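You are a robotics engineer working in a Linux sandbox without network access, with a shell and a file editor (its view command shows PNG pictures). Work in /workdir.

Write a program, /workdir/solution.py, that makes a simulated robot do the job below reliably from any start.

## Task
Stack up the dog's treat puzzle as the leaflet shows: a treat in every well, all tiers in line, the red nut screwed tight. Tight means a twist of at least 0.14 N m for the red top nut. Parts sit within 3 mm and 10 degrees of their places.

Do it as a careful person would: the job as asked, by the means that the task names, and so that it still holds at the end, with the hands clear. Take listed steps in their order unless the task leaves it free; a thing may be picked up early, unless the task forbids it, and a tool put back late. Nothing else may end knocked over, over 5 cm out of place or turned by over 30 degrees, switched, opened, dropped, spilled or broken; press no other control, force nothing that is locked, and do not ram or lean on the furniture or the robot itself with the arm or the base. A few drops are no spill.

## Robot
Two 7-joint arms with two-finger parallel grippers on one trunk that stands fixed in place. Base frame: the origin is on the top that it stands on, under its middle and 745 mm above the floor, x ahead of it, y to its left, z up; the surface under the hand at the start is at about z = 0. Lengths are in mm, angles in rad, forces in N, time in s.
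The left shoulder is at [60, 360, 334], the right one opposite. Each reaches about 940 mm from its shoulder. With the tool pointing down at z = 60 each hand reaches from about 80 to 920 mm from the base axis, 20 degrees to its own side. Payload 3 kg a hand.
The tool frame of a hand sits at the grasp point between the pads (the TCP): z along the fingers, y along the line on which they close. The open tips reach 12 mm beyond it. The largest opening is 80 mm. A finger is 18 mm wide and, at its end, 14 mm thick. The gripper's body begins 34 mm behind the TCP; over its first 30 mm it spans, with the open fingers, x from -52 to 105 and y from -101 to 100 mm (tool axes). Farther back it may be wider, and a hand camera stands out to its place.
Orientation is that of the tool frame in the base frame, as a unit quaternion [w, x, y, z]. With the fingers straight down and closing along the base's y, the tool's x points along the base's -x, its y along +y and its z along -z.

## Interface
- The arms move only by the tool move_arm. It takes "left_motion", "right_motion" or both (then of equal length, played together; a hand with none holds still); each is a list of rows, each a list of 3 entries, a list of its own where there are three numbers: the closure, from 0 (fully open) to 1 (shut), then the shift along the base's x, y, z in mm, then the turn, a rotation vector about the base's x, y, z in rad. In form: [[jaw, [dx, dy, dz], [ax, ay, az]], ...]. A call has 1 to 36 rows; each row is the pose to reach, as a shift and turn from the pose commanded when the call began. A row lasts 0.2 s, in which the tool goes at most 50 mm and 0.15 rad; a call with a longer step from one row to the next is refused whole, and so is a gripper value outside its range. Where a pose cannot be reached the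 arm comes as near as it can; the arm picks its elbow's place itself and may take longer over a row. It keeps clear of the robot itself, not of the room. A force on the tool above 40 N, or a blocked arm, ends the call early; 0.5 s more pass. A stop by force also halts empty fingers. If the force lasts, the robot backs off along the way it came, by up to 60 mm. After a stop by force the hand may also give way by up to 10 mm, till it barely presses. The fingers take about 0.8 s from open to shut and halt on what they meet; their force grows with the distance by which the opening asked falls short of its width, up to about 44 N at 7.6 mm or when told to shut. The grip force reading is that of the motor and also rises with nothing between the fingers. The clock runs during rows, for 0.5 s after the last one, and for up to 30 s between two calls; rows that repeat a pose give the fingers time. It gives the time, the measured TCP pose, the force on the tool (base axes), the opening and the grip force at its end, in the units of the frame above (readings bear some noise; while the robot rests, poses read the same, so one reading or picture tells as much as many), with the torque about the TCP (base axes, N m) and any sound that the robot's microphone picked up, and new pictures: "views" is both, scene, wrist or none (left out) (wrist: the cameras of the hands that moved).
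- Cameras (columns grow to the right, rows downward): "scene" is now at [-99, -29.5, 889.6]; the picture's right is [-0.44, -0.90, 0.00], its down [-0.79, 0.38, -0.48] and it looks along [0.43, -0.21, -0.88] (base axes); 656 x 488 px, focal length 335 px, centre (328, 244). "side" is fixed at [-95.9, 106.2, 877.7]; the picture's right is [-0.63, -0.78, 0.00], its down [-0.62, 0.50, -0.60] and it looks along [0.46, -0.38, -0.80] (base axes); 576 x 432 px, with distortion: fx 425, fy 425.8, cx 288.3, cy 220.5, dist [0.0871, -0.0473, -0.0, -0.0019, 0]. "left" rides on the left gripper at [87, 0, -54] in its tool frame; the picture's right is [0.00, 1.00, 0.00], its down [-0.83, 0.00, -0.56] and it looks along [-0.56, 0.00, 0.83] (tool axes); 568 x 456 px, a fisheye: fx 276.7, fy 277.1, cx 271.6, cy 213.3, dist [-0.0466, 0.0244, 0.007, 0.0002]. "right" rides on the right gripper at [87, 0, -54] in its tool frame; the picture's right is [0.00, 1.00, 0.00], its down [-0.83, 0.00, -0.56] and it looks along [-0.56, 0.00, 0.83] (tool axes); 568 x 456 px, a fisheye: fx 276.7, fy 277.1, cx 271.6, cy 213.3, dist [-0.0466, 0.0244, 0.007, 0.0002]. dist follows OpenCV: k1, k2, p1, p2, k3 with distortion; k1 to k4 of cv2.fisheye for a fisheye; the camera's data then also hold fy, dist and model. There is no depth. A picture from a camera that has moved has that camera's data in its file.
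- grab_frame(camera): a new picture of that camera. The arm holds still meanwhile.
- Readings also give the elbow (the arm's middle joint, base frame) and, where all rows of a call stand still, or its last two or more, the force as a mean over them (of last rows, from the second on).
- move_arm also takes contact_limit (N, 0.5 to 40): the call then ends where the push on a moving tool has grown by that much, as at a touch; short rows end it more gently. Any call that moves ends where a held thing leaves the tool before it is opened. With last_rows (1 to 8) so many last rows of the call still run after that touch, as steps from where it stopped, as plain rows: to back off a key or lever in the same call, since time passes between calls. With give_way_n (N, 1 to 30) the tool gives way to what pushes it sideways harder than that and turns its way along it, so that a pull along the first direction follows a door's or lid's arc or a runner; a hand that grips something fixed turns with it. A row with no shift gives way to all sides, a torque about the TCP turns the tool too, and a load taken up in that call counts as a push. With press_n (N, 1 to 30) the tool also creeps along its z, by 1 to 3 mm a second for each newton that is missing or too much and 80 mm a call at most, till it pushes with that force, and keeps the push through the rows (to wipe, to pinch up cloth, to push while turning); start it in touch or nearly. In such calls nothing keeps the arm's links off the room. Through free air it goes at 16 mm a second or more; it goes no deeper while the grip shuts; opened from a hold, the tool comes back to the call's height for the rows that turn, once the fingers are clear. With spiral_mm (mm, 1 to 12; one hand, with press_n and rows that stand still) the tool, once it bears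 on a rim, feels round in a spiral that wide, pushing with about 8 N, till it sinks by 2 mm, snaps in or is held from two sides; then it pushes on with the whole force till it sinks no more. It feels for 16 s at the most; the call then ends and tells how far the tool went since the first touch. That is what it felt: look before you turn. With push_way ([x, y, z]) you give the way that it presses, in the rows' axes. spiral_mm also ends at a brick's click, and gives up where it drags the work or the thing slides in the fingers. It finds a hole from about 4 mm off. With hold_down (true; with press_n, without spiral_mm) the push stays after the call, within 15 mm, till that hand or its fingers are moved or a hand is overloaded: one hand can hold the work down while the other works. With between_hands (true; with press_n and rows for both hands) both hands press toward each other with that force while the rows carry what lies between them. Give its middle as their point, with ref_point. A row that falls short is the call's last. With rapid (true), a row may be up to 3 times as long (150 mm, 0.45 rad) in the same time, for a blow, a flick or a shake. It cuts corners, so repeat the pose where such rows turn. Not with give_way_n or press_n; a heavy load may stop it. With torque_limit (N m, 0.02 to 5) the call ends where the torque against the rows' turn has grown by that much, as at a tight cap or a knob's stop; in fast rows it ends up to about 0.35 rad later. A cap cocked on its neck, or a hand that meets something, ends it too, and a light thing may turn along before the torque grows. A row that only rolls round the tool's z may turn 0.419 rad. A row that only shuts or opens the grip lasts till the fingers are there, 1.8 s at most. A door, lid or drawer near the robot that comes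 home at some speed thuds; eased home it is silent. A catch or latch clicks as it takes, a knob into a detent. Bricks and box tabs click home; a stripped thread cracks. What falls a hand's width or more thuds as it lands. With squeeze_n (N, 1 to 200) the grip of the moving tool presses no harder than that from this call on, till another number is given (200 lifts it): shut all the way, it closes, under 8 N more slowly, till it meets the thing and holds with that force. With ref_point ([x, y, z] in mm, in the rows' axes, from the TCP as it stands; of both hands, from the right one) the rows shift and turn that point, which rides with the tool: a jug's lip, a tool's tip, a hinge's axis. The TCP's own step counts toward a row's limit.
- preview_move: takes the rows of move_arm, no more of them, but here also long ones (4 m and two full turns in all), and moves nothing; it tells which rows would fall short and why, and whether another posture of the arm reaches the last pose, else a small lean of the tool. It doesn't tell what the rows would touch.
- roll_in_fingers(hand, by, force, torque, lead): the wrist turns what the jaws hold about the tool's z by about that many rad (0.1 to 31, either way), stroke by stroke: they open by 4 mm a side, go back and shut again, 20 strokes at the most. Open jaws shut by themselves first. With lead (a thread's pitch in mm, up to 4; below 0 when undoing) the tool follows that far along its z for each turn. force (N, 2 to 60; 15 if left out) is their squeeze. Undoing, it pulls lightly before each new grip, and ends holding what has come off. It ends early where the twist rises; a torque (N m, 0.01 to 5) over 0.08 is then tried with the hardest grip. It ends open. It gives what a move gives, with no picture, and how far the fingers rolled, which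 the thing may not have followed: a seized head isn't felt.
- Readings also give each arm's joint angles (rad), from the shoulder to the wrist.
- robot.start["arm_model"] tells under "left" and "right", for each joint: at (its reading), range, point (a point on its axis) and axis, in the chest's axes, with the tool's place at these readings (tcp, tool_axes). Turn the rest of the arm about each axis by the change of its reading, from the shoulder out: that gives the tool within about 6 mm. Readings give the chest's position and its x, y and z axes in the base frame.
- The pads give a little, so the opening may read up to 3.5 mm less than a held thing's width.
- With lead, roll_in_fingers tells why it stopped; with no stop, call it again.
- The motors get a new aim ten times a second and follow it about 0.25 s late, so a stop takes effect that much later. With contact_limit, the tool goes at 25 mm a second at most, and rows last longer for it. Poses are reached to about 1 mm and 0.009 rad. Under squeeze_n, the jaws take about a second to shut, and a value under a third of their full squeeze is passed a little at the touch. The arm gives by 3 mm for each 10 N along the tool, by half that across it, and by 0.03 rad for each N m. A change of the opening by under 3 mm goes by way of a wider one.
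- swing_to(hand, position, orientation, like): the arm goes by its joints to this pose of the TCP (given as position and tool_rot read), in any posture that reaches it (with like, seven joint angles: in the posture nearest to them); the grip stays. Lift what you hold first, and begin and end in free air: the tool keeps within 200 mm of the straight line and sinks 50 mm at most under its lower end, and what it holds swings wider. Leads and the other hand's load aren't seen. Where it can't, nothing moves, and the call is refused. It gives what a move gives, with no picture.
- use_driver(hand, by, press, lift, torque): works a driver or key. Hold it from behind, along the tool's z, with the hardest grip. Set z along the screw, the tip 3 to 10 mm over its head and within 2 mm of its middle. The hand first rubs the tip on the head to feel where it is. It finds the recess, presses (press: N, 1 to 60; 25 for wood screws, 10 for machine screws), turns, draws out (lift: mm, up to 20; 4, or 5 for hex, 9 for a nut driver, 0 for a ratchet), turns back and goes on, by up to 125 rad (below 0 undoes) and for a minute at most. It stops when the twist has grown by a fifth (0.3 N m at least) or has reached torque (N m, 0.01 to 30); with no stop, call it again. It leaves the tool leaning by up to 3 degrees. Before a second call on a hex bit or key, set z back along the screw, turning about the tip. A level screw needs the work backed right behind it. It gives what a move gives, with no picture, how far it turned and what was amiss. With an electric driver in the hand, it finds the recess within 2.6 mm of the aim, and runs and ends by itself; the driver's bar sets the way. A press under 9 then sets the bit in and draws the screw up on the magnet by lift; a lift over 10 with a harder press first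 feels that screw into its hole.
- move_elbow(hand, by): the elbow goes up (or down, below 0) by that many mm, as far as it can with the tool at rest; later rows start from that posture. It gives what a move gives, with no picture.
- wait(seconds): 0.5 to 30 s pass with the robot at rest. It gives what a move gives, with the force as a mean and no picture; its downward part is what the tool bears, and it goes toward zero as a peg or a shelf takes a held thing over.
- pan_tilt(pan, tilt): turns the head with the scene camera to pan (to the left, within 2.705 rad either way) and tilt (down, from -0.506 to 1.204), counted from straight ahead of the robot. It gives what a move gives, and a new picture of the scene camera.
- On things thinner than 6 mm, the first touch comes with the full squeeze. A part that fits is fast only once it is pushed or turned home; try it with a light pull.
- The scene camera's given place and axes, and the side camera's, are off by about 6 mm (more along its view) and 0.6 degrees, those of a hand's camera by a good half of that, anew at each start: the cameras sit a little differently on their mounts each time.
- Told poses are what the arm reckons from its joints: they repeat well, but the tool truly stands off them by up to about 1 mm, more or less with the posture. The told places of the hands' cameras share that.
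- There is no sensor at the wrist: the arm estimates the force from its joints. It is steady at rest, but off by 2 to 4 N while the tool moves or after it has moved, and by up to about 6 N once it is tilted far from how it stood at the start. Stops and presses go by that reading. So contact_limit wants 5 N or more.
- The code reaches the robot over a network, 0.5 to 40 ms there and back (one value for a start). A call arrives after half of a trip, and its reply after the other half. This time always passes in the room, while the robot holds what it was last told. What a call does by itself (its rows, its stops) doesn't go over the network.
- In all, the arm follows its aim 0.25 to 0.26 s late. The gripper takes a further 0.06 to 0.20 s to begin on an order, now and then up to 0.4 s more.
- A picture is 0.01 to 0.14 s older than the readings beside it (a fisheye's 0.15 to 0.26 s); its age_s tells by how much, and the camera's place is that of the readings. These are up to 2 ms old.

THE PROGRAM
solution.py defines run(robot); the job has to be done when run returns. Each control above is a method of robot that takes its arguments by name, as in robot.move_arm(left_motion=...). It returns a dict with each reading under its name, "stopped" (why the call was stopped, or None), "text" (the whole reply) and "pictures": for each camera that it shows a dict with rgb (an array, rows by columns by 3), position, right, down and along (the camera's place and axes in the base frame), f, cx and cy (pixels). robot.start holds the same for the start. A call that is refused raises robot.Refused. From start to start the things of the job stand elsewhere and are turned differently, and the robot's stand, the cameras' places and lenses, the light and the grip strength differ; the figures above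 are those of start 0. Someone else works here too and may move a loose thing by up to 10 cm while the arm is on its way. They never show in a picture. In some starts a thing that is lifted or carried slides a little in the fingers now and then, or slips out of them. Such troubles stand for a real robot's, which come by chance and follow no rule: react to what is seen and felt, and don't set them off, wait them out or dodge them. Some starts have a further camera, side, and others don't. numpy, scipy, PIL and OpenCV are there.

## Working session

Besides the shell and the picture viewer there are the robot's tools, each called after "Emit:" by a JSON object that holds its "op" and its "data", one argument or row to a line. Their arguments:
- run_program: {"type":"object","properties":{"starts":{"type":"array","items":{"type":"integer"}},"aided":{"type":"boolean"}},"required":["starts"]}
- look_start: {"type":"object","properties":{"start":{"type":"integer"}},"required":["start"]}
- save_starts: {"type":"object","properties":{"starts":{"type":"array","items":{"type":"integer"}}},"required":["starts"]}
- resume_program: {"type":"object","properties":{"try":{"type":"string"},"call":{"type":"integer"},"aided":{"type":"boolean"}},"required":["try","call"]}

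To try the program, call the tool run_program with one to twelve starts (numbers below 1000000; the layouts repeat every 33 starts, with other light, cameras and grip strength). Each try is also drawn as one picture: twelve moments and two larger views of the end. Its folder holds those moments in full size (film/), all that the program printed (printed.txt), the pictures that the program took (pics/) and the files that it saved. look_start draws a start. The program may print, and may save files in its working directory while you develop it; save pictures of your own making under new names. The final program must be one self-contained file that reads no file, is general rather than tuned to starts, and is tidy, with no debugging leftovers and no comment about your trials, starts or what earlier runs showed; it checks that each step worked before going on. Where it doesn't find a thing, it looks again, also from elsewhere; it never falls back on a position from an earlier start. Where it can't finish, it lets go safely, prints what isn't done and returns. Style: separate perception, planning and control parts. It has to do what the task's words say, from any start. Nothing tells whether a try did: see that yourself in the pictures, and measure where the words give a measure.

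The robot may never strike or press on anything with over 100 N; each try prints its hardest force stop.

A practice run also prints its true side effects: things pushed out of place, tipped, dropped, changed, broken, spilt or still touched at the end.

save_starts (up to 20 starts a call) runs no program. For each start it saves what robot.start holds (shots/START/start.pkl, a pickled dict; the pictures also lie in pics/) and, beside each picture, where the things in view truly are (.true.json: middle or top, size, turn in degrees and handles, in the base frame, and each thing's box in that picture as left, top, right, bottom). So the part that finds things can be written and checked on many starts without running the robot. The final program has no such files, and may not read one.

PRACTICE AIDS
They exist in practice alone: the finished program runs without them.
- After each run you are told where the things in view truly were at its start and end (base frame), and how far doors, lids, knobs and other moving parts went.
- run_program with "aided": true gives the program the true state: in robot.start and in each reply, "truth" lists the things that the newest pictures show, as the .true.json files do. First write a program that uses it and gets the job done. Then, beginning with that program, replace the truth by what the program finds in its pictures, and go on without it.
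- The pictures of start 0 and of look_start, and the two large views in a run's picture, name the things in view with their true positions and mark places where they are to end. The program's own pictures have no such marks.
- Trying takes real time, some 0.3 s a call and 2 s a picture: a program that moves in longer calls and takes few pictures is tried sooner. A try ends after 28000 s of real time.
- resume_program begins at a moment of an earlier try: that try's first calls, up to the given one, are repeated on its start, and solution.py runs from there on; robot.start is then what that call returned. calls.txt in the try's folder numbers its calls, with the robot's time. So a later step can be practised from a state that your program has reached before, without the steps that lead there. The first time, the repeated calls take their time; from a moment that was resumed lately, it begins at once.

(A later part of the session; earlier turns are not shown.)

```bash
cd /workdir && cat src/d_control.py
```

```text
# ======================================================================================
# Control
# ======================================================================================

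class Setback(Exception):
    """A step went wrong in a way that another try may mend."""


class DeadEnd(Exception):
    """The job cannot be taken any further."""


class Hands:
    """The robot's controls and readings, in terms of poses."""
    ROW_TIME = 0.2

    def __init__(self, robot):
        self.robot, self.readings = robot, dict(robot.start)
        self.cameras = {name: Camera() for name in ("scene", *HANDS)}
        self.jaws = dict.fromkeys(HANDS, 0.0)

    def call(self, control, **arguments):
        reply = getattr(self.robot, control)(**arguments)
        self.readings.update(reply)
        return reply

    def tool(self, hand):
        w, x, y, z = self.readings[f"{hand}_tool_rot"]
        return frame(Rotation.from_quat((x, y, z, w)).as_matrix(), self.readings[f"{hand}_position"])

    def posture(self, hand):
        return np.array(self.readings[f"{hand}_joint angles"])

    def opening(self, hand):
        return self.readings[f"{hand}_opening"]

    def play(self, hand, steps, **options):
        """Plays rows of (shift, turn). Returns whether they ran to their end."""
        rows = [[self.jaws[hand], list(map(float, way)), list(map(float, turning))] for way, turning in steps]
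        return not self.call("move_arm", **{f"{hand}_motion": rows}, **options)["stopped"]

    def move(self, hand, goal, speed=120.0, **options):
        """Goes straight to a pose. Returns whether it got there."""
        start = self.tool(hand)
        way, turning = (goal - start)[:3, 3], turn_between(start, goal)
        count = int(min(max(np.linalg.norm(way) / (speed * self.ROW_TIME), np.linalg.norm(turning) / 0.12), 35)) + 1
        self.play(hand, [(way * k / count, turning * k / count) for k in range(1, count + 1)], **options)
        return np.linalg.norm((goal - self.tool(hand))[:3, 3]) < 3.5

    def stand(self, hand, rows=1, **options):
        return self.play(hand, [(np.zeros(3), np.zeros(3))] * rows, **options)

    def open(self, hand, opening):
        self.jaws[hand] = float(max(0.0, 1 - opening / FULL_OPENING))
        self.stand(hand)

    def shut(self, hand, squeeze):
        self.jaws[hand] = 1.0
        self.stand(hand, 2, squeeze_n=squeeze)

    def swing(self, hand, tool, posture):
        x, y, z, w = Rotation.from_matrix(tool[:3, :3]).as_quat().tolist()
        reply = self.call("swing_to", hand=hand, position=tool[:3, 3].tolist(), orientation=[w, x, y, z],
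                          like=posture.tolist())
        return not reply["stopped"]

    def picture(self, hand):
        self.call("wait", seconds=0.5)
        picture = self.call("grab_frame", camera=hand)["pictures"][hand]
        return View(picture, self.cameras[hand], self.tool(hand), self.opening(hand))

    def head_pictures(self):
        """The head camera's first picture, then others from a sweep of the head."""
        yield View(self.robot.start["pictures"]["scene"], self.cameras["scene"])
        for pan, tilt in ((-0.5, 1.0), (0.0, 1.0), (-1.0, 1.0), (0.5, 1.0), (1.0, 1.0)):
            yield View(self.call("pan_tilt", pan=pan, tilt=tilt)["pictures"]["scene"], self.cameras["scene"])


class Job:
    """Works through the leaflet, and checks each step before the next."""
    TRIES, MENDS = 30, 4
    TOUCH, SLACK_GRIP = 9.0, 8.0  # N
    TIGHT = 0.22  # N m
    CENTRED, DOWN, NEARLY_DOWN = 1.6, 4.5, 6.0  # mm
    IN_LINE, TWISTED = np.radians((1.2, 1.8))
    OVERVIEWS = {"right": ((230, -20), (110, -170), (40, 0)), "left": ((-40, -120), (-10, 20), (-230, -20))}

    def __init__(self, robot):
        self.hands, self.setbacks = Hands(robot), (Setback, robot.Refused)
        self.world = self.planner = None
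        self.busy = "left"
        self.steps, self.flaws = leaflet_steps(), []
        self.placed = None  # the load that was let go at its seat and is yet to be checked
        self.doubted = None  # the part that does not lie as was thought, and is yet to be looked for
        self.seatings = {}  # for each part on the stack, how it was held and its step
        self.stalls = 0  # swings in a row that did not get to their goal
        self.mends, self.tight = 0, False

    def work(self):
        self.survey()
        while self.steps:
            self.placed, self.mends = None, 0
            self.planner.start_afresh()
            self.persist(self.advance, self.steps[0])
            self.steps.pop(0)

    def persist(self, action, *arguments):
        """Repeats an action till it tells that it is done."""
        for _ in range(self.TRIES):
            try:
                if action(*arguments):
                    return
            except self.setbacks as setback:
                print(f"Trying again: {setback}")
        raise DeadEnd("no try succeeded")

    def advance(self, step):
        """Makes one move toward a step. Returns whether the step is done."""
        load = self.world.load
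        if self.placed:
            return self.check_treat(step) and self.check_line() if step.kind == "treat" else self.check_on_post(step)
        if load is None:
            self.fetch(step)
        elif load.part.kind == step.kind and load.square:
            self.seat(step)
        else:
            self.lay_down(step)
        return False

    def finish(self):
        """Lays down what is still held, takes the hands away, and tells what is left to do."""
        try:
            if self.planner:
                self.persist(self.clear_away)
        except DeadEnd:
            print("The hands could not be taken away.")
            if self.world.load:
                self.set_down_here()
        undone = self.flaws + [f"the {TITLES[step.kind]} is not in its place" for step in self.steps]
        print("Not done: " + "; ".join(undone) if undone else "The puzzle is stacked and its nut is tight.")

    def clear_away(self):
        if self.world.load:
            self.lay_down()
            return False
        for hand in (self.busy, other_hand(self.busy)):
            self.park(hand)
        return True

    # ---- getting about ----

    def park(self, hand):
        if np.abs(self.hands.posture(hand) - PARKED[hand]).max() > 0.25:
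            self.swing(hand, PARKED[hand])

    def travel(self, hand, posture):
        self.park(other_hand(hand))
        self.busy = hand
        self.swing(hand, posture)

    def swing(self, hand, goal):
        hands, planner, load = self.hands, self.planner, self.world.load
        arm, idle, boxes = planner.arms[hand], hands.posture(other_hand(hand)), hand_boxes(hands.opening(hand))
        loaded = load is not None and load.hand == hand
        if loaded:
            boxes = np.vstack([boxes, load_boxes(load.part.shape, load.in_hand)])
        obstacles, route, refused = planner.obstacles(hand, idle=idle, swinging=True), [], []
        for _ in range(12):
            start = hands.posture(hand)
            if not route or route[0][0] and not planner.swing_is_free(arm, start, route[0][1], boxes, obstacles, 10):
                route = planner.route(hand, start, goal, boxes, idle, refused)
            if route is None:
                break
            swinging, posture = route.pop(0)
            tool = arm.chain(posture)[0]
            try:
                arrived = hands.swing(hand, tool, posture) if swinging else hands.move(hand, tool, speed=180)
            except hands.robot.Refused:
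                route, refused = [], refused + [(start, posture)]
                continue
            if loaded:
                self.check_hold()
            if not arrived:
                break
            if not route:
                self.stalls = 0
                return
        planner.banned.append((hand, arm.chain(goal)[0]))
        self.stalls += 1
        if loaded and self.stalls > 2:
            self.set_down_nearby(planner.place_nearby(hand, hands.posture(hand), boxes, idle))
        raise Setback(f"the {hand} arm finds no way to its goal")

    # ---- looking ----

    def look_at(self, hand, point, distance, sides, pitches=STEEP_VIEWS):
        """A picture of a point from another side than those used so far; a list of one view or none."""
        for _ in range(3):
            reach = self.planner.viewpoint(hand, point, distance, sides, pitches)
            if reach is None:
                break
            try:
                self.travel(hand, reach.posture)
            except Setback:
                continue
            sides.append(yaw_of(reach.poses[0]) + np.pi)
            return [self.hands.picture(hand)]
        return []

    def look_with_either(self, *how):
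        return self.look_at(self.busy, *how) or self.look_at(other_hand(self.busy), *how)

    def survey(self):
        for head_view in self.hands.head_pictures():
            world = find_stage(head_view)
            if world is None:
                continue
            self.world, self.planner = world, Planner(self.hands.robot.start, world)
            views = []
            for hand, spots in self.OVERVIEWS.items():
                sides = []
                for x, y in spots:
                    views += self.look_at(hand, carry(world.board, (x, y, 0)), 310, sides)
                sides = []
                for _ in range(2):
                    views += self.look_at(hand, world.base[:3, 3] + UP * BOSS_TOP, 215, sides, SLANT_VIEWS)
            if settle_stage(world, views):
                find_parts(world, views)
                return
        raise DeadEnd("the board with the puzzle's base was not found")

    def search(self, kind, near):
        """Looks over the table, outward from a pose. Returns whether one more part of a kind turned up."""
        world, lacking = self.world, self.world.lacking(kind)
        spots = [world.board @ shift(x, y) for x in (-300, -100, 100, 300) for y in (-170, 60)]
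        spots = [at_height(near, BOARD.height)] + sorted(spots, key=lambda spot: apart(spot, near))
        sides, views = deque(maxlen=2), deque(maxlen=4)
        for spot in spots * 2:
            for view in self.look_with_either(spot[:3, 3], 260, sides):
                views.append(view)
                follow_parts(world, view)
                find_parts(world, views)
            if world.lacking(kind) < lacking:
                self.study(world.loose(kind)[-1])
            if world.lacking(kind) < lacking:
                return True
        return False

    def study(self, part):
        """Finds a part anew in pictures from three sides, which tell how it lies if it has tumbled."""
        sides, views = [], part.views[:1]
        for pitches in (STEEP_VIEWS, SLANT_VIEWS, SLANT_VIEWS):
            views += self.look_with_either(part.pose[:3, 3], 200, sides, pitches)
        self.world.parts.remove(part)
        find_parts(self.world, views)

    def sights(self, seat):
        """Ever more pictures of a place on the stack: from where the hand is, then from other sides."""
        views, sides = [], [yaw_of(self.hands.tool(self.busy)) + np.pi]
        for _ in range(3):
            if views:
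                new = self.look_at(self.busy, seat[:3, 3], 170, sides, (0, 17))
            else:
                new = [self.hands.picture(self.busy)]
            views += [view.without(self.world.post()) for view in new]
            yield views

    def look_with_load(self):
        """Refits the load from a new picture, which is returned with the load masked out."""
        load = self.world.load
        view = self.hands.picture(load.hand)
        self.check_hold()
        follow_load(load, view)
        return view.without([(load.part.shape, view.tool @ load.in_hand)])

    # ---- picking ----

    def fetch(self, step):
        """Takes up a part for a step, or does what has to be done before that."""
        world, planner, doubted, self.doubted = self.world, self.planner, self.doubted, None
        if doubted in world.parts:
            self.study(doubted)
        if doubted and world.lacking(doubted.kind):
            self.search(doubted.kind, doubted.pose)
        if not world.loose(step.kind) and not self.search(step.kind, world.base):
            raise DeadEnd(f"no {TITLES[step.kind]} is to be seen")
        parts = world.loose(step.kind)
        pick = planner.pick(step, self.busy)
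        if pick is None:
            for part in parts:
                stroke = planner.drag(part, self.busy)
                if stroke:
                    self.drag(part, stroke)
                    return
            pick = planner.clearing_pick(parts, self.busy)
        if pick is None:
            self.strike_off(parts[0])
            planner.banned.clear()
            self.mends += 1
            raise (DeadEnd if self.mends > self.MENDS else Setback)(f"the {TITLES[step.kind]} cannot be gripped")
        self.take(pick)

    def strike_off(self, part):
        """Forgets where a part is, so that it will be looked for."""
        if part in self.world.parts:
            self.world.parts.remove(part)
        self.placed, self.doubted = None, part

    def take(self, pick):
        """Grips a part and lifts it, unless a close look calls for another plan."""
        hands, world, part, grip, hand = self.hands, self.world, pick.part, pick.grip, pick.reach.hand
        self.travel(hand, pick.reach.posture)
        hands.open(hand, grip.opening)
        views, lacking = [], world.lacking(part.kind)
        for distance, options in ((24.0, {}), (0.0, {"contact_limit": self.TOUCH})):
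            before, top, view = part.pose, pick.reach.poses[0], hands.picture(hand)
            follow_parts(world, view, part)
            views += sights_of(world, part, [view])
            pinpoint(part, views)
            if part not in world.parts or not self.planner.adjust(pick, before):
                hands.move(hand, top)
                if world.lacking(part.kind) > lacking or part in world.parts and tilt_of(part.pose) > 0.05:
                    self.planner.banned.append((hand, grip.tool))
                    self.doubted = part
                return
            if not hands.move(hand, grip.off(distance), **options):
                hands.move(hand, top)
                self.planner.banned.append((hand, grip.tool))
                raise Setback(f"the hand could not get down to the {TITLES[part.kind]}")
        in_hand = grip.in_hand.copy()
        in_hand[[0, 2], 3] = (inverse(hands.tool(hand)) @ part.pose)[[0, 2], 3]
        self.grip(Load(hand, part, in_hand, pick.to_seat))
        hands.move(hand, pick.reach.poses[0])
        self.check_hold()

    def grip(self, load):
        self.hands.shut(load.hand, HANDLING[load.part.shape].squeeze)
        self.world.parts.remove(load.part)
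        self.world.load, self.placed, load.part.seated, load.part.views = load, None, False, []

    def check_hold(self):
        """A load that has slipped out over its seat is looked for there first."""
        hands, load = self.hands, self.world.load
        if abs(hands.opening(load.hand) + 1 - 2 * load.part.shape.radius) < 4:
            return
        load.square = False
        hands.call("wait", seconds=1.5)
        if hands.opening(load.hand) > 9:
            return
        load.part.pose, self.world.load = hands.tool(load.hand) @ load.in_hand, None
        hands.open(load.hand, 30)
        step = self.steps[0]
        if load.part.kind == step.kind and apart(load.part.pose, self.world.seat(step)) < 25:
            self.note_placed(load, step)
        else:
            self.strike_off(load.part)
        raise Setback(f"the {TITLES[load.part.kind]} is not between the fingers")

    def stroke(self, stroke, force, look):
        """Draws the fingertips along with a light push, once a look has told how to shift the touch.
        Returns whether they felt something under them."""
        hands, hand = self.hands, stroke.reach.hand
        self.travel(hand, stroke.reach.posture)
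        hands.open(hand, stroke.opening)
        touch = look(hands.picture(hand)) @ stroke.reach.poses[-1]
        hands.move(hand, raised(touch, 5))
        hands.move(hand, raised(touch, -6), speed=8, contact_limit=5)
        felt = hands.tool(hand)[2, 3] > touch[2, 3] - 4
        if felt:
            push = {"press_n": force, "push_way": [0, 0, -1]}
            hands.stand(hand, 4, **push)
            hands.move(hand, shift(*stroke.way) @ hands.tool(hand), speed=5 + np.linalg.norm(stroke.way) / 3, **push)
        hands.move(hand, raised(hands.tool(hand), HOVER))
        return felt

    def drag(self, part, stroke):
        """Draws a part out of a place where it cannot be gripped."""
        def look(view):
            before = part.pose
            follow_parts(self.world, view, part)
            if part not in self.world.parts or apart(before, part.pose) > 10:
                raise Setback(f"the {TITLES[part.kind]} is not where it was")
            return shift(*(part.pose - before)[:3, 3])

        self.stroke(stroke, 8 if part.shape.half else 4, look)
        part.pose, part.views = shift(*stroke.way) @ part.pose, []
        follow_parts(self.world, self.hands.picture(stroke.reach.hand), part)

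    # ---- laying down ----

    def let_go(self):
        load, self.world.load = self.world.load, None
        self.hands.open(load.hand, 2 * load.part.shape.radius + 10)
        return load

    def lay_down(self, step=None):
        """Puts the load on a free spot of the board, from which a step can be done if one is given."""
        hands, load, hand, part = self.hands, self.world.load, self.world.load.hand, self.world.load.part
        self.look_with_load()
        leading_on = step and step.kind == part.kind and self.planner.laying_for(hand, part, load.in_hand, step)
        reach = leading_on or self.planner.laying(hand, part, load.in_hand)
        if reach is None:
            self.planner.banned.clear()
            raise Setback(f"there is no room to lay down the {TITLES[part.kind]}")
        self.travel(hand, reach.posture)
        follow_parts(self.world, self.look_with_load())
        if not self.planner.still_free(reach, load):
            return
        touch, *arc = reach.poses[1:]
        hands.move(hand, raised(touch, 12))
        hands.move(hand, touch, contact_limit=6)
        for pose in arc:
            hands.move(hand, pose, speed=40, squeeze_n=self.SLACK_GRIP)
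        self.check_hold()
        held = hands.tool(hand) @ self.let_go().in_hand
        part.pose = level(*held[:2, 3], BOARD.height + part.shape.height / 2, yaw_of(held))
        self.world.parts.append(part)
        self.planner.relay_cost += 1
        if not leading_on:
            self.planner.banned.clear()
        if tilt_of(held) > 0.5:
            self.doubted = part
        hands.move(hand, raised(reach.poses[-1], 45))

    def set_down_nearby(self, top):
        """Frees a hand that cannot swing with its load, if there is a pose to lower that from."""
        if top is not None and self.hands.move(self.world.load.hand, top):
            self.set_down_here()

    def set_down_here(self):
        """The last resort: lowers the load onto whatever is under it."""
        load = self.world.load
        top = self.hands.tool(load.hand)
        self.hands.move(load.hand, at_height(top, FINGER_REACH + 2), contact_limit=6)
        load.part.pose = self.hands.tool(load.hand) @ self.let_go().in_hand
        self.strike_off(load.part)
        self.hands.move(load.hand, top)

    # ---- placing ----

    def way_to_seat(self, load, step, near=None):
        reach = self.planner.placing(load.hand, load.part, step, load.in_hand, near) if load.square else None
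        if reach is None:
            load.square = False
            raise Setback(f"the {TITLES[step.kind]} needs another grip")
        return reach

    def note_placed(self, load, step):
        load.part.pose, load.part.seated, load.square = self.world.seat(step), True, True
        self.world.parts.append(load.part)
        self.placed, self.seatings[load.part] = load, (load, step)

    def seat(self, step):
        """Brings the load to its place on the stack."""
        hands, world, load, hand = self.hands, self.world, self.world.load, self.world.load.hand
        reach = self.way_to_seat(load, step)
        self.travel(hand, self.planner.lookout(reach, load.part) if load.part.shape.half else reach.posture)
        before, view = world.base, self.look_with_load()
        if not follow_stack(world, [view]):
            self.planner.banned.append((hand, reach.poses[0]))
            raise Setback("the stack is not to be seen")
        if apart(before, world.base) > 15:
            return
        top, tool = self.way_to_seat(load, step, near=reach.poses[0]).poses
        if load.part.shape is TREAT:
            self.fill_well(step, tool, view)
            return
        hands.move(hand, top)
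        self.check_hold()
        if apart(hands.tool(hand), top) > 3:
            self.planner.banned.append((hand, top))
            raise Setback(f"the {TITLES[step.kind]} could not be brought over the post")
        self.put_on_post(step, top, tool)

    def fill_well(self, step, tool, view):
        hands, world, load, hand = self.hands, self.world, self.world.load, self.world.load.hand
        hands.move(hand, raised(tool, 16))
        well = fit_well([view.without(world.post()) for view in (view, self.look_with_load())], world.seat(step))
        tool = self.way_to_seat(load, step, near=tool).poses[-1]
        tool = shift(*(well - tool @ load.in_hand)[:2, 3]) @ tool
        hands.move(hand, raised(tool, 10))
        inside = hands.move(hand, tool, contact_limit=7)
        self.check_hold()
        if inside:
            self.note_placed(self.let_go(), step)
        hands.move(hand, raised(tool, HOVER))
        if not inside:
            load.square = False
            self.planner.banned.append((hand, tool))
            raise Setback("the treat did not go into its well")

    def put_on_post(self, step, top, tool):
        hands, load, hand = self.hands, self.world.load, self.world.load.hand
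        try:
            if load.part.shape is NUT:
                self.screw_on(hand, tool)
            else:
                self.slide_down(step, tool)
            self.note_placed(self.let_go(), step)
        finally:
            hands.move(hand, at_height(hands.tool(hand), max(top[2, 3] + 20, tool[2, 3] + 70)))

    def slide_down(self, step, tool):
        """Slides a tier or the cover down the post. Where it catches, it pivots between the pads:
        the hand then feels for the hole, and turns it level and into line again."""
        hands, load, hand = self.hands, self.world.load, self.world.load.hand
        for _ in range(4):
            hands.move(hand, at_height(hands.tool(hand), tool[2, 3] - 1.5), contact_limit=14)
            self.check_hold()
            if hands.tool(hand)[2, 3] < tool[2, 3] + self.NEARLY_DOWN:
                return
            hands.stand(hand, 3, press_n=8, spiral_mm=5)
            self.look_with_load()
            tool = self.way_to_seat(load, step, near=tool).poses[-1]
            off_seat = ((hands.tool(hand) - tool) @ load.in_hand)[:3, 3]
            hands.move(hand, shift(*off_seat + UP) @ tool)
        load.square = False
        self.planner.banned.append((hand, tool))
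        raise Setback(f"the {TITLES[load.part.kind]} did not slide down the post")

    def screw_on(self, hand, tool):
        """Sets the nut on the stud and turns it till the twist has twice risen to its mark."""
        hands = self.hands
        hands.move(hand, at_height(hands.tool(hand), tool[2, 3]), contact_limit=7)
        hands.stand(hand, 3, press_n=6, spiral_mm=4)
        self.check_hold()
        stops = 0
        for _ in range(12):
            reply = hands.call("roll_in_fingers", hand=hand, by=6.0, force=15, torque=self.TIGHT, lead=NUT_PITCH)
            rose = "torque" in (reply["stopped"] or "")
            stops = stops + 1 if rose and (not stops or reply["fingers rolled"] < 1.5) else int(rose)
            self.tight = stops == 2
            if self.tight or reply["stopped"] and not rose:
                return
            hands.move(hand, at_height(hands.tool(hand), tool[2, 3] + 1))

    # ---- checking ----

    def may_mend(self, flaw):
        """Whether a flaw is worth another try. If not, it is noted, and the job goes on."""
        self.mends += 1
        if self.mends > self.MENDS:
            self.flaws.append(flaw)
        return self.mends <= self.MENDS

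    def check_treat(self, step):
        """Whether the treat lies flat in the middle of its well. If not, makes a move to mend that."""
        world, part = self.world, self.placed.part
        for views in self.sights(part.pose):
            follow_stack(world, views)
            well = fit_well(views, world.seat(step))
            found = fit_treat_in_well(views, well)
            if found is not None and (apart(found, well) < 0.8 * self.CENTRED or len(views) > 1):
                break
        if found is not None and apart(found, well) < self.CENTRED:
            return True
        if found is None:
            body = examine(world, "treat", well, views)
            if body.quality > 0.4 and tilt_of(body.pose) > 1:
                part.pose, part.views, part.seated, self.placed = body.pose, views, False, None
                raise Setback("the treat stands on its side in the well")
        if not self.may_mend("a treat does not lie flat in the middle of its well"):
            return True
        stroke = self.planner.nudge(well, well if found is None else found, self.busy)
        felt = stroke is None or self.stroke(stroke, 4, lambda view: fit_well([view], well) @ inverse(well))
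        if not felt and found is None:
            self.strike_off(part)
            raise Setback("the treat is not in its well")
        return False

    def check_on_post(self, step):
        """Whether a slab or the nut sits as it should. If not, makes a move to mend that."""
        hands, load, part, seat = self.hands, self.placed, self.placed.part, self.world.seat(step)
        for views in self.sights(seat):
            found = fit_on_post(part.kind, views, seat)
            if found is not None:
                top_up = marks_agree(part.shape, found, views) >= 0 or part.shape is NUT and self.tight
                fast = abs(turn_between(seat, found)[2]) < self.IN_LINE if part.shape.half else self.tight
                if top_up and fast and found[2, 3] < seat[2, 3] + self.DOWN:
                    part.pose = at_height(found, seat[2, 3])
                    return True
        if found is None:
            self.strike_off(part)
            raise Setback(f"the {TITLES[part.kind]} is not on the post")
        if not self.may_mend(f"the {TITLES[part.kind]} does not sit as it should"):
            return True
        top, tool = self.turn_into_line(load, step, found)
        if top_up:
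            self.put_on_post(step, top, tool)
        else:
            load.in_hand, load.square = turned_over(load.in_hand), False
            hands.move(load.hand, top)
        return False

    def check_line(self):
        """Whether the tier that took a treat has stayed in line. If not, turns it back."""
        if abs(self.world.twist()) < self.TWISTED or not self.may_mend("a tier is out of line"):
            return True
        treat, (load, step) = self.placed, self.seatings[self.world.top_slab()]
        top, _ = self.turn_into_line(load, step, load.part.pose)
        self.note_placed(self.let_go(), step)
        self.placed = treat
        self.hands.move(load.hand, top)
        return False

    def turn_into_line(self, load, step, found):
        """Grips a part on the post as it was held before, and turns it to its seat. Returns the way down to that."""
        hands, hand, reach = self.hands, load.hand, self.way_to_seat(load, step)
        top, tool = reach.poses
        amiss = found @ inverse(self.world.seat(step))
        self.travel(hand, reach.posture)
        hands.open(hand, 2 * load.part.shape.radius + 20)
        hands.move(hand, amiss @ top)
        if not hands.move(hand, amiss @ tool, contact_limit=self.TOUCH):
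            hands.move(hand, amiss @ top)
            raise Setback(f"the hand could not get down to the {TITLES[step.kind]}")
        self.grip(load)
        hands.move(hand, at_height(tool, hands.tool(hand)[2, 3]))
        return top, tool


def run(robot):
    job = Job(robot)
    try:
        job.work()
    except Exception as trouble:
        print(f"Giving up: {trouble}")
    job.finish()
```

```bash
cd /workdir && cat src/c_plan.py
```

```text
# ======================================================================================
# Planning
# ======================================================================================

def tool_axes(yaw, pitch=0.0):
    """Fingers down, the camera looking toward yaw; pitch lifts the camera's side."""
    return about_z(yaw) @ np.diag([-1.0, 1.0, -1.0]) @ about_y(pitch)


def balls(points, radius=0.0):
    points = np.asarray(points, float).reshape(-1, 3)
    return np.column_stack([points, np.broadcast_to(radius, len(points))])


class Arm:
    """The kinematics of one arm."""
    UPPER, FORE, WRIST = np.array([82.5, 0, 316]), np.array([-82.5, 0, 384]), np.array([-88.0, 0, 207])
    SPAN = 810.0  # from the shoulder to the last joint
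    RADII = np.array([62, 62, 68, 68, 62, 62, 56, 62, 60, 55, 55, 55, 55], float)
    WRIST_BALLS = slice(9, 11)

    def __init__(self, start, hand):
        model = start["arm_model"][hand]
        self.shoulder = np.add(model["point"][0], start["chest position"])
        self.low, self.high = np.array(model["range"], float).T
        self.signs = np.ones(7)
        self.signs[::2] = np.sign(model["axis"][0][2])

    def chain(self, posture):
        """The tool's pose, and balls that enclose the links."""
        q = np.asarray(posture) * self.signs
        upper = about_z(q[0]) @ about_y(q[1]) @ about_z(q[2])
        fore = upper @ about_y(q[3])
        last = fore @ about_z(q[4]) @ about_y(q[5])
        elbow = self.shoulder + upper @ self.UPPER
        wrist = elbow + fore @ self.FORE
        pivot = about_z(q[0]) @ (0, 58, 0)
        centres = [self.shoulder + pivot, self.shoulder - pivot,
                   self.shoulder + upper @ (0, 0, 120), self.shoulder + upper @ (0, 0, 220),
                   elbow + upper @ (0, 50, 0), elbow + upper @ (0, -50, 0),
                   elbow + fore @ (-55, 0, 45), elbow + fore @ (-82.5, 0, 110), elbow + fore @ (-82.5, 0, 240),
                   wrist + last @ (0, 50, 0), wrist + last @ (0, -50, 0),
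                   wrist + last @ (-88, 0, -25), wrist + last @ (-88, 0, 45)]
        return frame(last @ about_z(q[6]), wrist + last @ self.WRIST), balls(centres, self.RADII)

    def postures(self, tool):
        """Postures that give this tool pose, for a row of angles of the last joint."""
        q7 = np.linspace(self.low[6], self.high[6], 200) * self.signs[6]
        last = tool[:3, :3] @ about_z(-q7)
        span = tool[:3, 3] - last @ self.WRIST - self.shoulder
        a, b = np.linalg.norm(self.UPPER), np.linalg.norm(self.FORE)
        straight = np.arctan2(self.UPPER[0], self.UPPER[2]) - np.arctan2(self.FORE[0], self.FORE[2])
        found = []
        with np.errstate(invalid="ignore"):
            q4 = straight + np.arccos(((span ** 2).sum(1) - a * a - b * b) / (2 * a * b))
            in_fore = about_y(-q4) @ self.UPPER + self.FORE
            in_last = np.einsum("nji,nj->ni", last, span)
            bend = np.arccos(in_fore[:, 2] / np.hypot(in_last[:, 0], in_last[:, 2]))
            for way in (1, -1):
                q6 = way * bend - np.arctan2(in_last[:, 0], in_last[:, 2])
                bent = np.einsum("nij,nj->ni", about_y(q6), in_last)
                q5 = np.arctan2(in_fore[:, 1], in_fore[:, 0]) - np.arctan2(bent[:, 1], bent[:, 0])
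                upper = last @ about_y(-q6) @ about_z(-q5) @ about_y(-q4)
                for s in (1, -1):
                    q1 = np.arctan2(s * upper[:, 1, 2], s * upper[:, 0, 2])
                    q3 = np.arctan2(s * upper[:, 2, 1], -s * upper[:, 2, 0])
                    found.append(np.stack([q1, s * np.arccos(upper[:, 2, 2]), q3, q4, q5, q6, q7], 1))
            q = (np.concatenate(found) * self.signs - self.low) % (2 * np.pi) + self.low
            return q[self.slack(q) > 0.06]

    def easy_postures(self, tool):
        """Those without much twist in the upper arm or the forearm, the least strained first."""
        found = self.postures(tool)
        found = found[(np.abs(found[:, [2, 4]]) < (1.5, 2.0)).all(1)]
        return found[self.strain(found).argsort()]

    def slack(self, postures):
        return np.minimum(postures - self.low, self.high - postures).min(-1)

    def strain(self, postures):
        """Low for a posture with the elbow up, a straight forearm and room in each joint."""
        room = np.minimum(postures - self.low, self.high - postures)
        crowded = (np.maximum(0.45 - room, 0) ** 2).sum(-1) * 9
        twists = np.abs(postures[..., [2, 4]])
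        return crowded + twists @ (0.5, 0.4) + np.maximum(twists - 0.9, 0) @ (5, 3)

    def nearest(self, tool, posture):
        """The posture for a nearby tool pose that this one leads to, or None."""
        found = self.postures(tool)
        if not len(found):
            return None
        steps = np.linalg.norm(found - posture, axis=1)
        return found[steps.argmin()] if steps.min() < 1.2 else None

    def foot(self):
        x, y = self.shoulder[:2]
        column = [(x + dx, y, z) for z in (0, 35, 70, 105) for dx in (0, -70)]
        neck = [(x, y, z) for z in (170, 205, 240, 275)]
        return np.vstack([balls(column, 98), balls(neck, 70)])

    def body(self, posture):
        """Balls that enclose the whole arm and its hand."""
        tool, links = self.chain(posture)
        hand = [(0, y, z) for y in (-60, 0, 60) for z in (-20, -70, -125)] + [(70, 0, -70)]
        return np.vstack([links, balls(carry(tool, hand), 52)])


def trunk_balls():
    foot = [(36 * np.cos(a), 36 * np.sin(a), z) for a in np.arange(16) * np.pi / 8 for z in (12, 38)]
    plate = [(x, y, 96) for x in range(-114, 67, 12) for y in (-20, -7, 7, 20)]
    heights = np.arange(60, 880, 20)
    pole = np.stack([np.interp(heights, (120, 430, 890), (0, -70, -100)), 0 * heights, heights], 1)
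    return np.vstack([balls(foot, 20), balls(plate, 11), balls(pole, np.where(heights < 90, 36, 26))])


def leaflet_balls():
    xs = np.linspace(-LEAFLET_WIDTH / 2, LEAFLET_WIDTH / 2, 29)
    sheet = [(x, LEAFLET_LEAN * t, LEAFLET_HEIGHT * t) for x in xs for t in np.linspace(0, 1, 21)]
    prop = [(x, y, z) for x in xs[[0, -1]] for y in np.linspace(20, LEAFLET_DEPTH, 10)
            for z in np.arange(0, min(y / LEAFLET_LEAN, 0.9) * LEAFLET_HEIGHT, 25)]
    return balls(sheet + prop, 5)


def furniture_balls():
    """The fridge behind the leaflet and the counter at the table's end, in the board's frame."""
    fridge_plan = [(x, 475) for x in range(-220, 550, 70)] + [(-220, y) for y in range(545, 880, 70)]
    fridge = [(x, y, z) for x, y in fridge_plan for z in range(60, 900, 70)]
    corner = [(-245, 425, z) for z in range(60, 900, 35)]
    counter = [(x, y, z) for y in range(-290, 480, 70) for x, z in ((570, 60), (570, 125), (650, 125))]
    return np.vstack([balls(fridge + counter, 80), balls(corner, 55)])


def carry_balls(pose, found):
    return balls(carry(pose, found[:, :3]), found[:, 3])


class Obstacles:
    """Everything that one arm has to keep clear of, as balls over the board and the table."""
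    PLENTY = 35.0
    WRIST_TO_SHOULDER = 170.0  # what the robot keeps between one arm's wrist and the other's shoulder
    SKINS = {shape: shape.skin() for shape in (TREAT, TIER, COVER, NUT, PLATE, BOSS)}
    LEAFLET, FURNITURE = leaflet_balls(), furniture_balls()

    def __init__(self, world, other_arm, stand, without=None, stack=True):
        self.world, self.other_shoulder = world, other_arm[:2, :3]
        tall = [other_arm, stand, carry_balls(world.leaflet, self.LEAFLET), carry_balls(world.board, self.FURNITURE)]
        for shape, offset in BASE[2:]:
            zs = np.arange(shape.height / 2 - shape.radius + 1, -shape.height / 2, -3.0)
            tall.append(balls(carry(world.base @ offset, np.outer(zs, UP)), shape.radius))
        solids = [(part.shape, part.pose) for part in world.parts
                  if part is not without and (stack or not part.seated)]
        if stack:
            solids += [(shape, world.base @ offset) for shape, offset in BASE[:2]]
        self.tall = np.vstack(tall)
        self.balls = np.vstack(tall + [balls(carry(pose, self.SKINS[shape])) for shape, pose in solids])

    def room(self, tool, boxes):
        """The least distance from boxes in the tool's frame to anything that stands on the table."""
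        local, radii = (self.balls[:, :3] - tool[:3, 3]) @ tool[:3, :3], self.balls[:, 3]
        out = np.maximum(boxes[:, 0].min(0) - local, local - boxes[:, 1].max(0))
        near = np.maximum(np.maximum(out[:, 0], out[:, 1]), out[:, 2]) < radii + self.PLENTY
        local = local[near].T[:, None]
        out = np.maximum(np.maximum(boxes[:, 0].T[..., None] - local, local - boxes[:, 1].T[..., None]), 0)
        return (np.sqrt((out * out).sum(0).min(0)) - radii[near]).min(initial=self.PLENTY)

    def height(self, tool, boxes):
        """The least height of boxes in the tool's frame over the board or the table."""
        corners = carry(tool, box_corners(boxes).reshape(-1, 3))
        return (corners[:, 2] - self.world.ground(corners, margin=2.0)).min()

    def room_along(self, poses, boxes, least):
        """The least room on a way down, or None if that is too little."""
        if self.height(poses[-1], boxes) < min(least, 1.5):
            return None
        if len(poses) == 2:
            poses = [poses[0] * (1 - share) + poses[1] * share for share in (0.0, 0.3, 0.55, 0.8, 1.0)]
        room = self.PLENTY
        for pose in poses[::-1]:
            room = min(room, self.room(pose, boxes))
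            if room < least:
                return None
        return room

    def room_for_links(self, links):
        moving = links[3:]
        distance = cdist(moving[:, :3], self.tall[:, :3]) - self.tall[:, 3]
        wrist = cdist(links[Arm.WRIST_BALLS, :3], self.other_shoulder).min() - self.WRIST_TO_SHOULDER
        return min((distance.min(1) - moving[:, 3]).min(), (moving[:, 2] - moving[:, 3]).min() - 50, wrist)


@dataclass(frozen=True)
class Handling:
    """How a kind of part is gripped."""
    grip_height: float  # of the point between the pads, over the part's middle
    squeeze: float  # N


HANDLING = {TREAT: Handling(4.5, 5), TIER: Handling(-1, 200), COVER: Handling(1.5, 200), NUT: Handling(0, 15)}
PAD = 8.0  # from the TCP to the point between the pads
HOVER = 85.0
SWING_ROOM = 14.0
RELAY_COST = 6.0
LEVEL_ENOUGH = np.radians(10)
PITCH_RANGE = np.radians((-28, 48))
PITCHES = np.radians((0, 15, -15, 30, 44))
STEEP_VIEWS, SLANT_VIEWS = (34, 17, 0), (0,)  # the hand's pitch in degrees; at 34 its camera looks straight down
YAWS = np.arange(24) * np.pi / 12
SLAB_OFFSETS = (0, 15, -15, 28, -28, 39, -39, 46, -46, 52, -52)  # of the pads from a slab's middle
END_OFFSET = 43  # beyond it, a slab's end can swing through under the palm
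PARKED = {"left": np.array([0.96, -0.7, 0, 2.5, 0, 1.34, 0.0]),
          "right": np.array([-1.95, -0.15, 0.3, 2.35, 0, 0.94, -0.8])}


@dataclass
class Reach:
    """A way in for one hand: it swings to the first pose, and goes straight on through the others."""
    hand: str
    poses: list
    posture: np.ndarray
    cost: float


@dataclass
class Grip:
    tool: np.ndarray
    in_hand: np.ndarray  # the part's pose in the tool's frame, once the fingers have closed
    opening: float  # of the fingers as they come down
    square: bool  # whether the part will sit true enough to be seated
    plumb: bool = False  # whether the hand comes straight down, and not along its fingers

    def off(self, by):
        """The tool's pose on its way in."""
        return raised(self.tool, by) if self.plumb else backed(self.tool, by)


@dataclass
class Stroke:
    """The fingertips come down on a part and draw it along."""
    reach: Reach
    opening: float
    way: np.ndarray
    cost: float


@dataclass
class Pick:
    part: Part
    grip: Grip
    reach: Reach
    to_seat: bool  # else the part has to be laid down and gripped anew
    cost: float


def backed(tool, by):
    return tool @ shift(z=-by)


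def other_hand(hand):
    return HANDS[1 - HANDS.index(hand)]


def load_boxes(shape, in_hand):
    rims = shape.rims()
    slices = np.array_split(carry(in_hand, rims[rims[:, 0].argsort()]), 8 if shape.half else 1)
    return np.array([[points.min(0), points.max(0)] for points in slices])


def gap_between(part, other):
    return other.shape.outside(carry(inverse(other.pose) @ part.pose, part.shape.rims())).min()


def cheapest(candidates, evaluate):
    """The cheapest result of evaluate, given (lower bound of the cost, candidate) pairs."""
    best = None
    for bound, candidate in sorted(candidates, key=lambda pair: pair[0]):
        if best is not None and bound >= best.cost - 0.45:
            break
        result = evaluate(candidate)
        if result is not None:
            result.cost += bound
            if best is None or result.cost < best.cost:
                best = result
    return best


def detour(exits, stations, passable):
    """Postures that lead by way of one or two stations from the first of a pair of exits to the last; or None."""
    firsts, lasts = ([*{id(pair[end]): pair[end] for pair in exits}.values()][:8] for end in (0, 1))
    paths = [[first] for first in firsts]
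    for _ in range(2):
        longer, unreached = [], []
        for station in stations:
            path = next((path for path in paths if passable(path[-1], station)), None)
            if path is None:
                unreached.append(station)
                continue
            longer.append(path + [station])
            for last in lasts:
                if passable(station, last):
                    return path + [station, last]
        paths, stations = longer[:20], unreached
    return None


def slab_grips(part):
    """(cost, pose of the pads, the part's pose between them, whether that is sure) across a slab's width,
    or across its thickness if it lies on its side. One that is upside down is best taken by its end.
    The pads give enough to leave a slab as it lies, if they lean only a little."""
    shape = part.shape
    for quarters in range(4):
        rolled = frame(turn((quarters * np.pi / 2, 0, 0)))
        face = part.pose @ rolled
        roll = np.arctan2(face[2, 1], face[2, 2])
        leans = {0.0, *np.round(np.array([0.0, 0.08, -0.08]) - roll, 2), round(-roll / 2, 2)} if abs(roll) < 1 else ()
        for lean, yaw, offset, pitch in product(leans, (0, np.pi), SLAB_OFFSETS, PITCHES):
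            leant, slight = face @ frame(turn((lean, 0, 0))), abs(lean) < 0.09
            tips = (FINGER_REACH - PAD) * np.cos(pitch) + 9 * abs(np.sin(pitch))
            height = 12 if quarters % 2 else max(HANDLING[shape].grip_height, tips + 2.2 - shape.height / 2)
            pads = leant @ frame(tool_axes(yaw, pitch), (offset * np.cos(yaw), 0, height + 25 * abs(lean)))
            cost = abs(offset) / 40 + 3 * abs(pitch)
            if quarters == 2:
                cost = 2 + 6 * (PITCHES.max() - pitch) if offset > END_OFFSET and pitch > 0.5 else cost + 7
< truncated lines 325-559 >
...               for cost, grip in grips(part) for hand in HANDS if cost < limit], evaluate)

    def pick(self, step, busy):
        """What to take next for a step, with which hand and how. Parts on the base go first, then
        those beside it, before the stack grows."""
        rings = ([], [], [])
        for part in sorted(self.world.loose(step.kind), key=self.crowding):
            rings[np.digitize(self.world.off_base(part), (0, 70))].append(part)
        return next(filter(None, (self.best_pick(parts, step, busy) for parts in rings)), None)

    def best_pick(self, parts, step, busy):
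        picks = []
        for choose in (lambda part: self.direct_pick(part, step, busy), lambda part: self.any_pick(part, busy)):
            for part in parts:
                picks += filter(None, [choose(part)])
                if picks and picks[-1].cost < 2.5:
                    break
            if any(pick.cost < self.relay_cost + 1 for pick in picks):
                break
        return min(picks, key=lambda pick: pick.cost, default=None)

    def stroke(self, found, way, obstacles, boxes=hand_boxes):
        """The best of these (cost, hand, grip) with which the fingertips can go the given way."""
        def evaluate(candidate):
            hand, grip = candidate
            first, last = (self.reach(hand, [raised(tool, HOVER), tool], boxes(grip.opening), obstacles[hand])
                           for tool in (grip.tool, shift(*way) @ grip.tool))
            return first and last and Stroke(first, grip.opening, way, first.cost)

        return cheapest([(cost, (hand, grip)) for cost, hand, grip in found], evaluate)

    def nudge(self, well, treat, busy):
        """A stroke that brings a treat to the middle of its well, with one finger in the well and
        the other beside the stack."""
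        way = (well - treat)[:3, 3] * (1, 1, 0)
        face = shift(*-way * min(1.0, 4.5 / max(np.linalg.norm(way), 0.1))) @ raised(well, TREAT.height / 2)
        found = [(cost + 0.3 * (hand != busy), hand, grip)
                 for cost, grip in touches(face, YAWS, (0.0,), [(50, 32)]) for hand in HANDS]
        obstacles = {hand: self.obstacles(hand) for hand in HANDS}
        return self.stroke(found, way, obstacles, lambda opening: hand_boxes(opening)[1:])

    def drag(self, part, busy):
        """A stroke that draws a part to where it can be gripped, or None."""
        pose, shape = part.pose, part.shape
        obstacles = {hand: self.obstacles(hand, part) for hand in HANDS}
        pitches = np.radians((0, -15, -30, 25, 45, 55))
        if shape.half:
            top = (pose if pose[2, 2] > 0 else turned_over(pose)) @ shift(z=shape.height / 2)
            found = [(cost + abs(x) / 50, grip) for x in (0, WELL_X, -WELL_X)
                     for cost, grip in touches(top @ shift(x), YAWS, pitches, [(30, 0)])]
        else:
            top = level(*pose[:2, 3], 2 * pose[2, 3] - part.foot)
            found = touches(top, YAWS, pitches, [(0, 0), (60, 37), (60, -37)])
        found = [(cost + 0.3 * (hand != busy), hand, grip) for cost, grip in found for hand in HANDS
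                 if self.grasp(hand, grip, obstacles[hand])]
        for way in self.free_ways(part, obstacles[busy]) if found else ():
            part.pose = shift(*way) @ pose
            pick = self.any_pick(part, busy, limit=2.0 if tilt_of(pose) < 0.5 else 9.0)
            part.pose = pose
            easy = pick and pick.cost < self.relay_cost + 4 + 6 * tilt_of(pose)
            stroke = easy and self.stroke(found, way, obstacles)
            if stroke:
                return stroke
        return None

    def free_ways(self, part, obstacles):
        """Level shifts, the short ones first, by which a part neither meets a thing nor has to climb."""
        world, pose = self.world, part.pose
        rims = carry(pose, part.shape.rims())
        low = obstacles.balls[obstacles.balls[:, 2] - obstacles.balls[:, 3] < rims[:, 2].max()]
        farthest_out = max(-20.0, world.off_board(pose[:3, 3]) + 30 * (part.foot < 3))

        def gap(way):
            return (cdist(rims + way, low[:, :3]) - low[:, 3]).min()

        def under_board(way):
            return (world.ground(rims + way, 1.0) > rims[:, 2] + 3).sum()

        for far, angle in product((25, 45, 70, 100), YAWS):
            way = about_z(yaw_of(world.board) + angle)[:, 0] * far
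            climbs = under_board(way) > under_board(0) and not 0.05 < slope_of(pose) < 0.8
            meets = min(gap(way * share) for share in (0.2, 0.4, 0.6, 0.8, 1.0)) < min(5.0, gap(0) - 0.5)
            if not climbs and not meets and world.off_board(pose[:3, 3] + way) <= farthest_out:
                yield way

    def clearing_pick(self, parts, busy):
        """A pick of a neighbour without which one of these parts could be gripped."""
        world = self.world
        pairs = [(gap_between(part, other), k, part, other)
                 for k, (part, other) in enumerate(product(parts, world.loose())) if other is not part]
        for gap, _, part, other in sorted(pairs)[:4]:
            world.parts.remove(other)
            helps = gap < 70 and self.any_pick(part, busy)
            world.parts.append(other)
            pick = helps and self.any_pick(other, busy)
            if pick:
                return pick
        return None

    def crowding(self, part):
        """The gap to the nearest large thing, so that what lies in its way goes first."""
        large = [(other.shape, other.pose) for other in self.world.loose() if other.shape is not TREAT]
        large.append((PLATE, self.world.base))
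        return min(shape.outside(carry(inverse(pose), part.pose[:3, 3])) for shape, pose in large)

    def free_spots(self, shape, obstacles):
        """Level poses on the board where a part would lie free, the best first."""
        world, spots = self.world, []
        least_gap, least_inset = (7, 3) if shape.half else (14, 25)
        for x, y in product(np.arange(-280, 281, 20), np.arange(-130, 131, 20)):
            middle = carry(world.board, (x, y, 0))
            near = obstacles.balls[np.linalg.norm(obstacles.balls[:, :2] - middle[:2], axis=1) < 260]
            near = near[near[:, 2] - near[:, 3] < 150]
            for yaw in YAWS[:12:2] if shape.half else (0.0,):
                spot = level(*middle, yaw)
                gap = (shape.outside(carry(inverse(spot), near[:, :3])) - near[:, 3]).min(initial=60)
                inset = -world.off_board(carry(spot, shape.outline(12)[0])).max()
                if gap > least_gap and inset > least_inset:
                    spots.append((0.06 * max(0, 50 - gap) + (gap < 14) + apart(spot, world.base) / 400, spot))
        return [spot for _, spot in sorted(spots, key=lambda pair: pair[0])]

    def laying_for(self, hand, part, in_hand, step):
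        """The way down to a spot from which a step is easy, or else at least possible; or None."""
        found = (self.laying(hand, part, in_hand, lambda spot: self.leads_on(part, spot, step, hand, bound))
                 for bound in (4, self.relay_cost))
        return next(filter(None, found), None)

    def laying(self, hand, part, in_hand, suits=lambda spot: True):
        """The way down to a free spot on the board, or None.
        A slab that is upside down is turned over on the way, if it is held by its end."""
        shape, obstacles = part.shape, self.obstacles(hand, part)
        boxes, spots = hand_boxes(2 * shape.radius + 12), self.free_spots(shape, obstacles)
        by_its_end = shape.half and in_hand[0, 3] > 0 and abs(carry(inverse(in_hand), PAD * UP)[0]) > END_OFFSET
        choices = [(way_over, spot) for spot in spots[:300] if by_its_end and in_hand[2, 2] > 0.3]
        for way, spot in choices + [(way_down, spot) for spot in spots[:80]]:
            yaws = (yaw_of(spot), yaw_of(spot) + np.pi) if shape.half else YAWS[::2]
            reach = cheapest([(0.0, way(shape, in_hand, spot[:3, 3], yaw)) for yaw in yaws],
                             lambda poses: self.reach(hand, poses, boxes, obstacles, least=5))
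            if reach and reach.cost < 4 and suits(spot):
                return reach
        return None

    def still_free(self, reach, load):
        """Whether a way down to a spot on the board has stayed free, for the hand and its load."""
        boxes = np.vstack([hand_boxes(2 * load.part.shape.radius + 12), load_boxes(load.part.shape, load.in_hand)])
        return self.obstacles(reach.hand).room(reach.poses[1], boxes) > 2

    def leads_on(self, part, lying, step, hand, bound):
        pose = part.pose
        part.pose = raised(lying, part.shape.height / 2)
        pick = self.direct_pick(part, step, hand, limit=bound - 2.5)
        part.pose = pose
        return pick is not None and pick.cost < bound

    # ---- getting there ----

    def route(self, hand, start, goal, boxes, idle=None, refused=()):
        """(whether to swing or go straight, posture) for each leg of a free way, or None.
        The hand goes straight out of a narrow place and straight into one, and swings in between."""
        arm = self.arms[hand]
        close, wide = (self.obstacles(hand, idle=idle, swinging=swinging) for swinging in (False, True))

        def passable(*swing):
            was_refused = any(np.abs(np.subtract(swing, other)).max() < 0.15 for other in refused)
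            return not was_refused and self.swing_is_free(arm, *swing, boxes, wide)

        exits = []
        for pair in islice(self.exits(arm, start, goal, boxes, close, wide), 60):
            exits.append(pair)
            if passable(*pair):
                stops = pair
                break
        else:
            stops = detour(exits, self.stations(arm, (start + goal) / 2, boxes, wide), passable)
        if stops is None:
            return None
        return ([(False, stops[0])] * (stops[0] is not start) + [(True, posture) for posture in stops[1:]]
                + [(False, goal)] * (stops[-1] is not goal))

    def exits(self, arm, start, goal, boxes, close, wide):
        """Pairs of postures in free air, a straight move from the start and from the goal; the nearest first."""
        ends = [arm.chain(start)[0], arm.chain(goal)[0]]
        needed = [min(20.0, room - 1, 0.7 * room) for room in (close.room(tool, boxes) for tool in ends)]

        @cache
        def exit_of(end, way):
            posture = (start, goal)[end]
            if any(way):
                posture = self.straight(arm, posture, np.array(way), boxes, close, needed[end])
            return posture if posture is not None and self.is_free(arm, posture, boxes, wide, SWING_ROOM) else None

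        asides = [(0, 0)] + [(far * np.cos(yaw), far * np.sin(yaw)) for far in (70, 150) for yaw in YAWS[::3]]
        heights = min(tool[2, 3] for tool in ends) + np.array([0, 40, 80, 130, 190, 260, 340])
        choices = sorted(product(heights, asides, asides), key=lambda c: c[0] + 1.2 * np.hypot(*zip(*c[1:])).sum())
        ways = [tuple((*aside, (height - tool[2, 3]) * (height - tool[2, 3] > 15)) for aside, tool in zip(both, ends))
                for height, *both in choices]
        for out, back in dict.fromkeys(ways):
            if exit_of(0, out) is not None and exit_of(1, back) is not None:
                yield exit_of(0, out), exit_of(1, back)

    def stations(self, arm, like, boxes, obstacles):
        """Postures in the free air over the board, those most like a given one first."""
        places = carry(self.world.board, [*product((-210, -70, 70, 210), (-90, 40), (200, 310))])
        best = [posture for place, yaw in product(places, YAWS[::3])
                for posture in arm.easy_postures(frame(tool_axes(yaw), place))[:1]]
        free = [posture for posture in best if self.is_free(arm, posture, boxes, obstacles, 30)]
        return sorted(free, key=lambda posture: np.linalg.norm(posture - like))

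    def place_nearby(self, hand, posture, boxes, idle):
        """The nearest pose over a free place on the board that a level move leads to, or None."""
        arm, obstacles = self.arms[hand], self.obstacles(hand, idle=idle)
        tool = arm.chain(posture)[0]
        needed = min(10.0, obstacles.room(tool, boxes) - 1)
        places = carry(self.world.board, [*product(range(-240, 241, 30), range(-90, 91, 30), [0])])
        for way in sorted((places - tool[:3, 3]) * (1, 1, 0), key=np.linalg.norm):
            top = shift(*way) @ tool
            free_below = obstacles.room_along([top, raised(top, 2 - obstacles.height(top, boxes))], boxes, 10)
            if free_below and self.straight(arm, posture, way, boxes, obstacles, needed) is not None:
                return top
        return None

    @staticmethod
    def is_free(arm, posture, boxes, obstacles, needed, for_links=0.0):
        tool, links = arm.chain(posture)
        return (obstacles.height(tool, boxes) >= needed and obstacles.room(tool, boxes) >= needed
                and obstacles.room_for_links(links) >= for_links)

    def straight(self, arm, posture, way, boxes, obstacles, needed):
        """The posture at the end of a straight move, or None if that is not free."""
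        tool, links = arm.chain(posture)
        count, for_links = int(np.linalg.norm(way) / 25) + 1, min(0.0, obstacles.room_for_links(links) - 2)
        for k in range(1, count + 1):
            posture = arm.nearest(shift(*way * k / count) @ tool, posture)
            if posture is None or not self.is_free(arm, posture, boxes, obstacles, needed, for_links):
                return None
        return posture

    def swing_is_free(self, arm, start, goal, boxes, obstacles, at_ends=SWING_ROOM):
        """The joints turn evenly in a swing, but with a load the robot bends its way so that the lean does.
        The way is least sure in the middle of a long swing."""
        ends, sweep = np.array([arm.chain(posture)[0] for posture in (start, goal)]), np.abs(goal - start).max()
        line = np.linspace(*ends[:, :3, 3], 20)
        count = int(np.clip(sweep / 0.07 + np.linalg.norm(line[-1] - line[0]) / 30, 4, 60))
        shares = np.linspace(0, 1, count + 2)[1:-1]
        for share in (*shares[::4], *np.delete(shares, np.s_[::4])):
            posture, needed = start + (goal - start) * share, at_ends + min(10 * sweep, 16) * np.sin(np.pi * share)
            tool = arm.chain(posture)[0]
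            strays = tool[2, 3] < line[:, 2].min() - 40 or np.linalg.norm(line - tool[:3, 3], axis=1).min() > 185
            if strays or not self.is_free(arm, posture, boxes, obstacles, needed):
                return False
            bend = np.cross(unit((1 - share, share) @ ends[:, 2, :3]), tool[2, :3])
            if self.world.load and np.linalg.norm(bend) > 0.03:
                posture = arm.nearest(tool @ frame(turn(unit(bend) * np.arcsin(np.linalg.norm(bend)))), posture)
                if posture is None or not self.is_free(arm, posture, boxes, obstacles, needed):
                    return False
        return True
```

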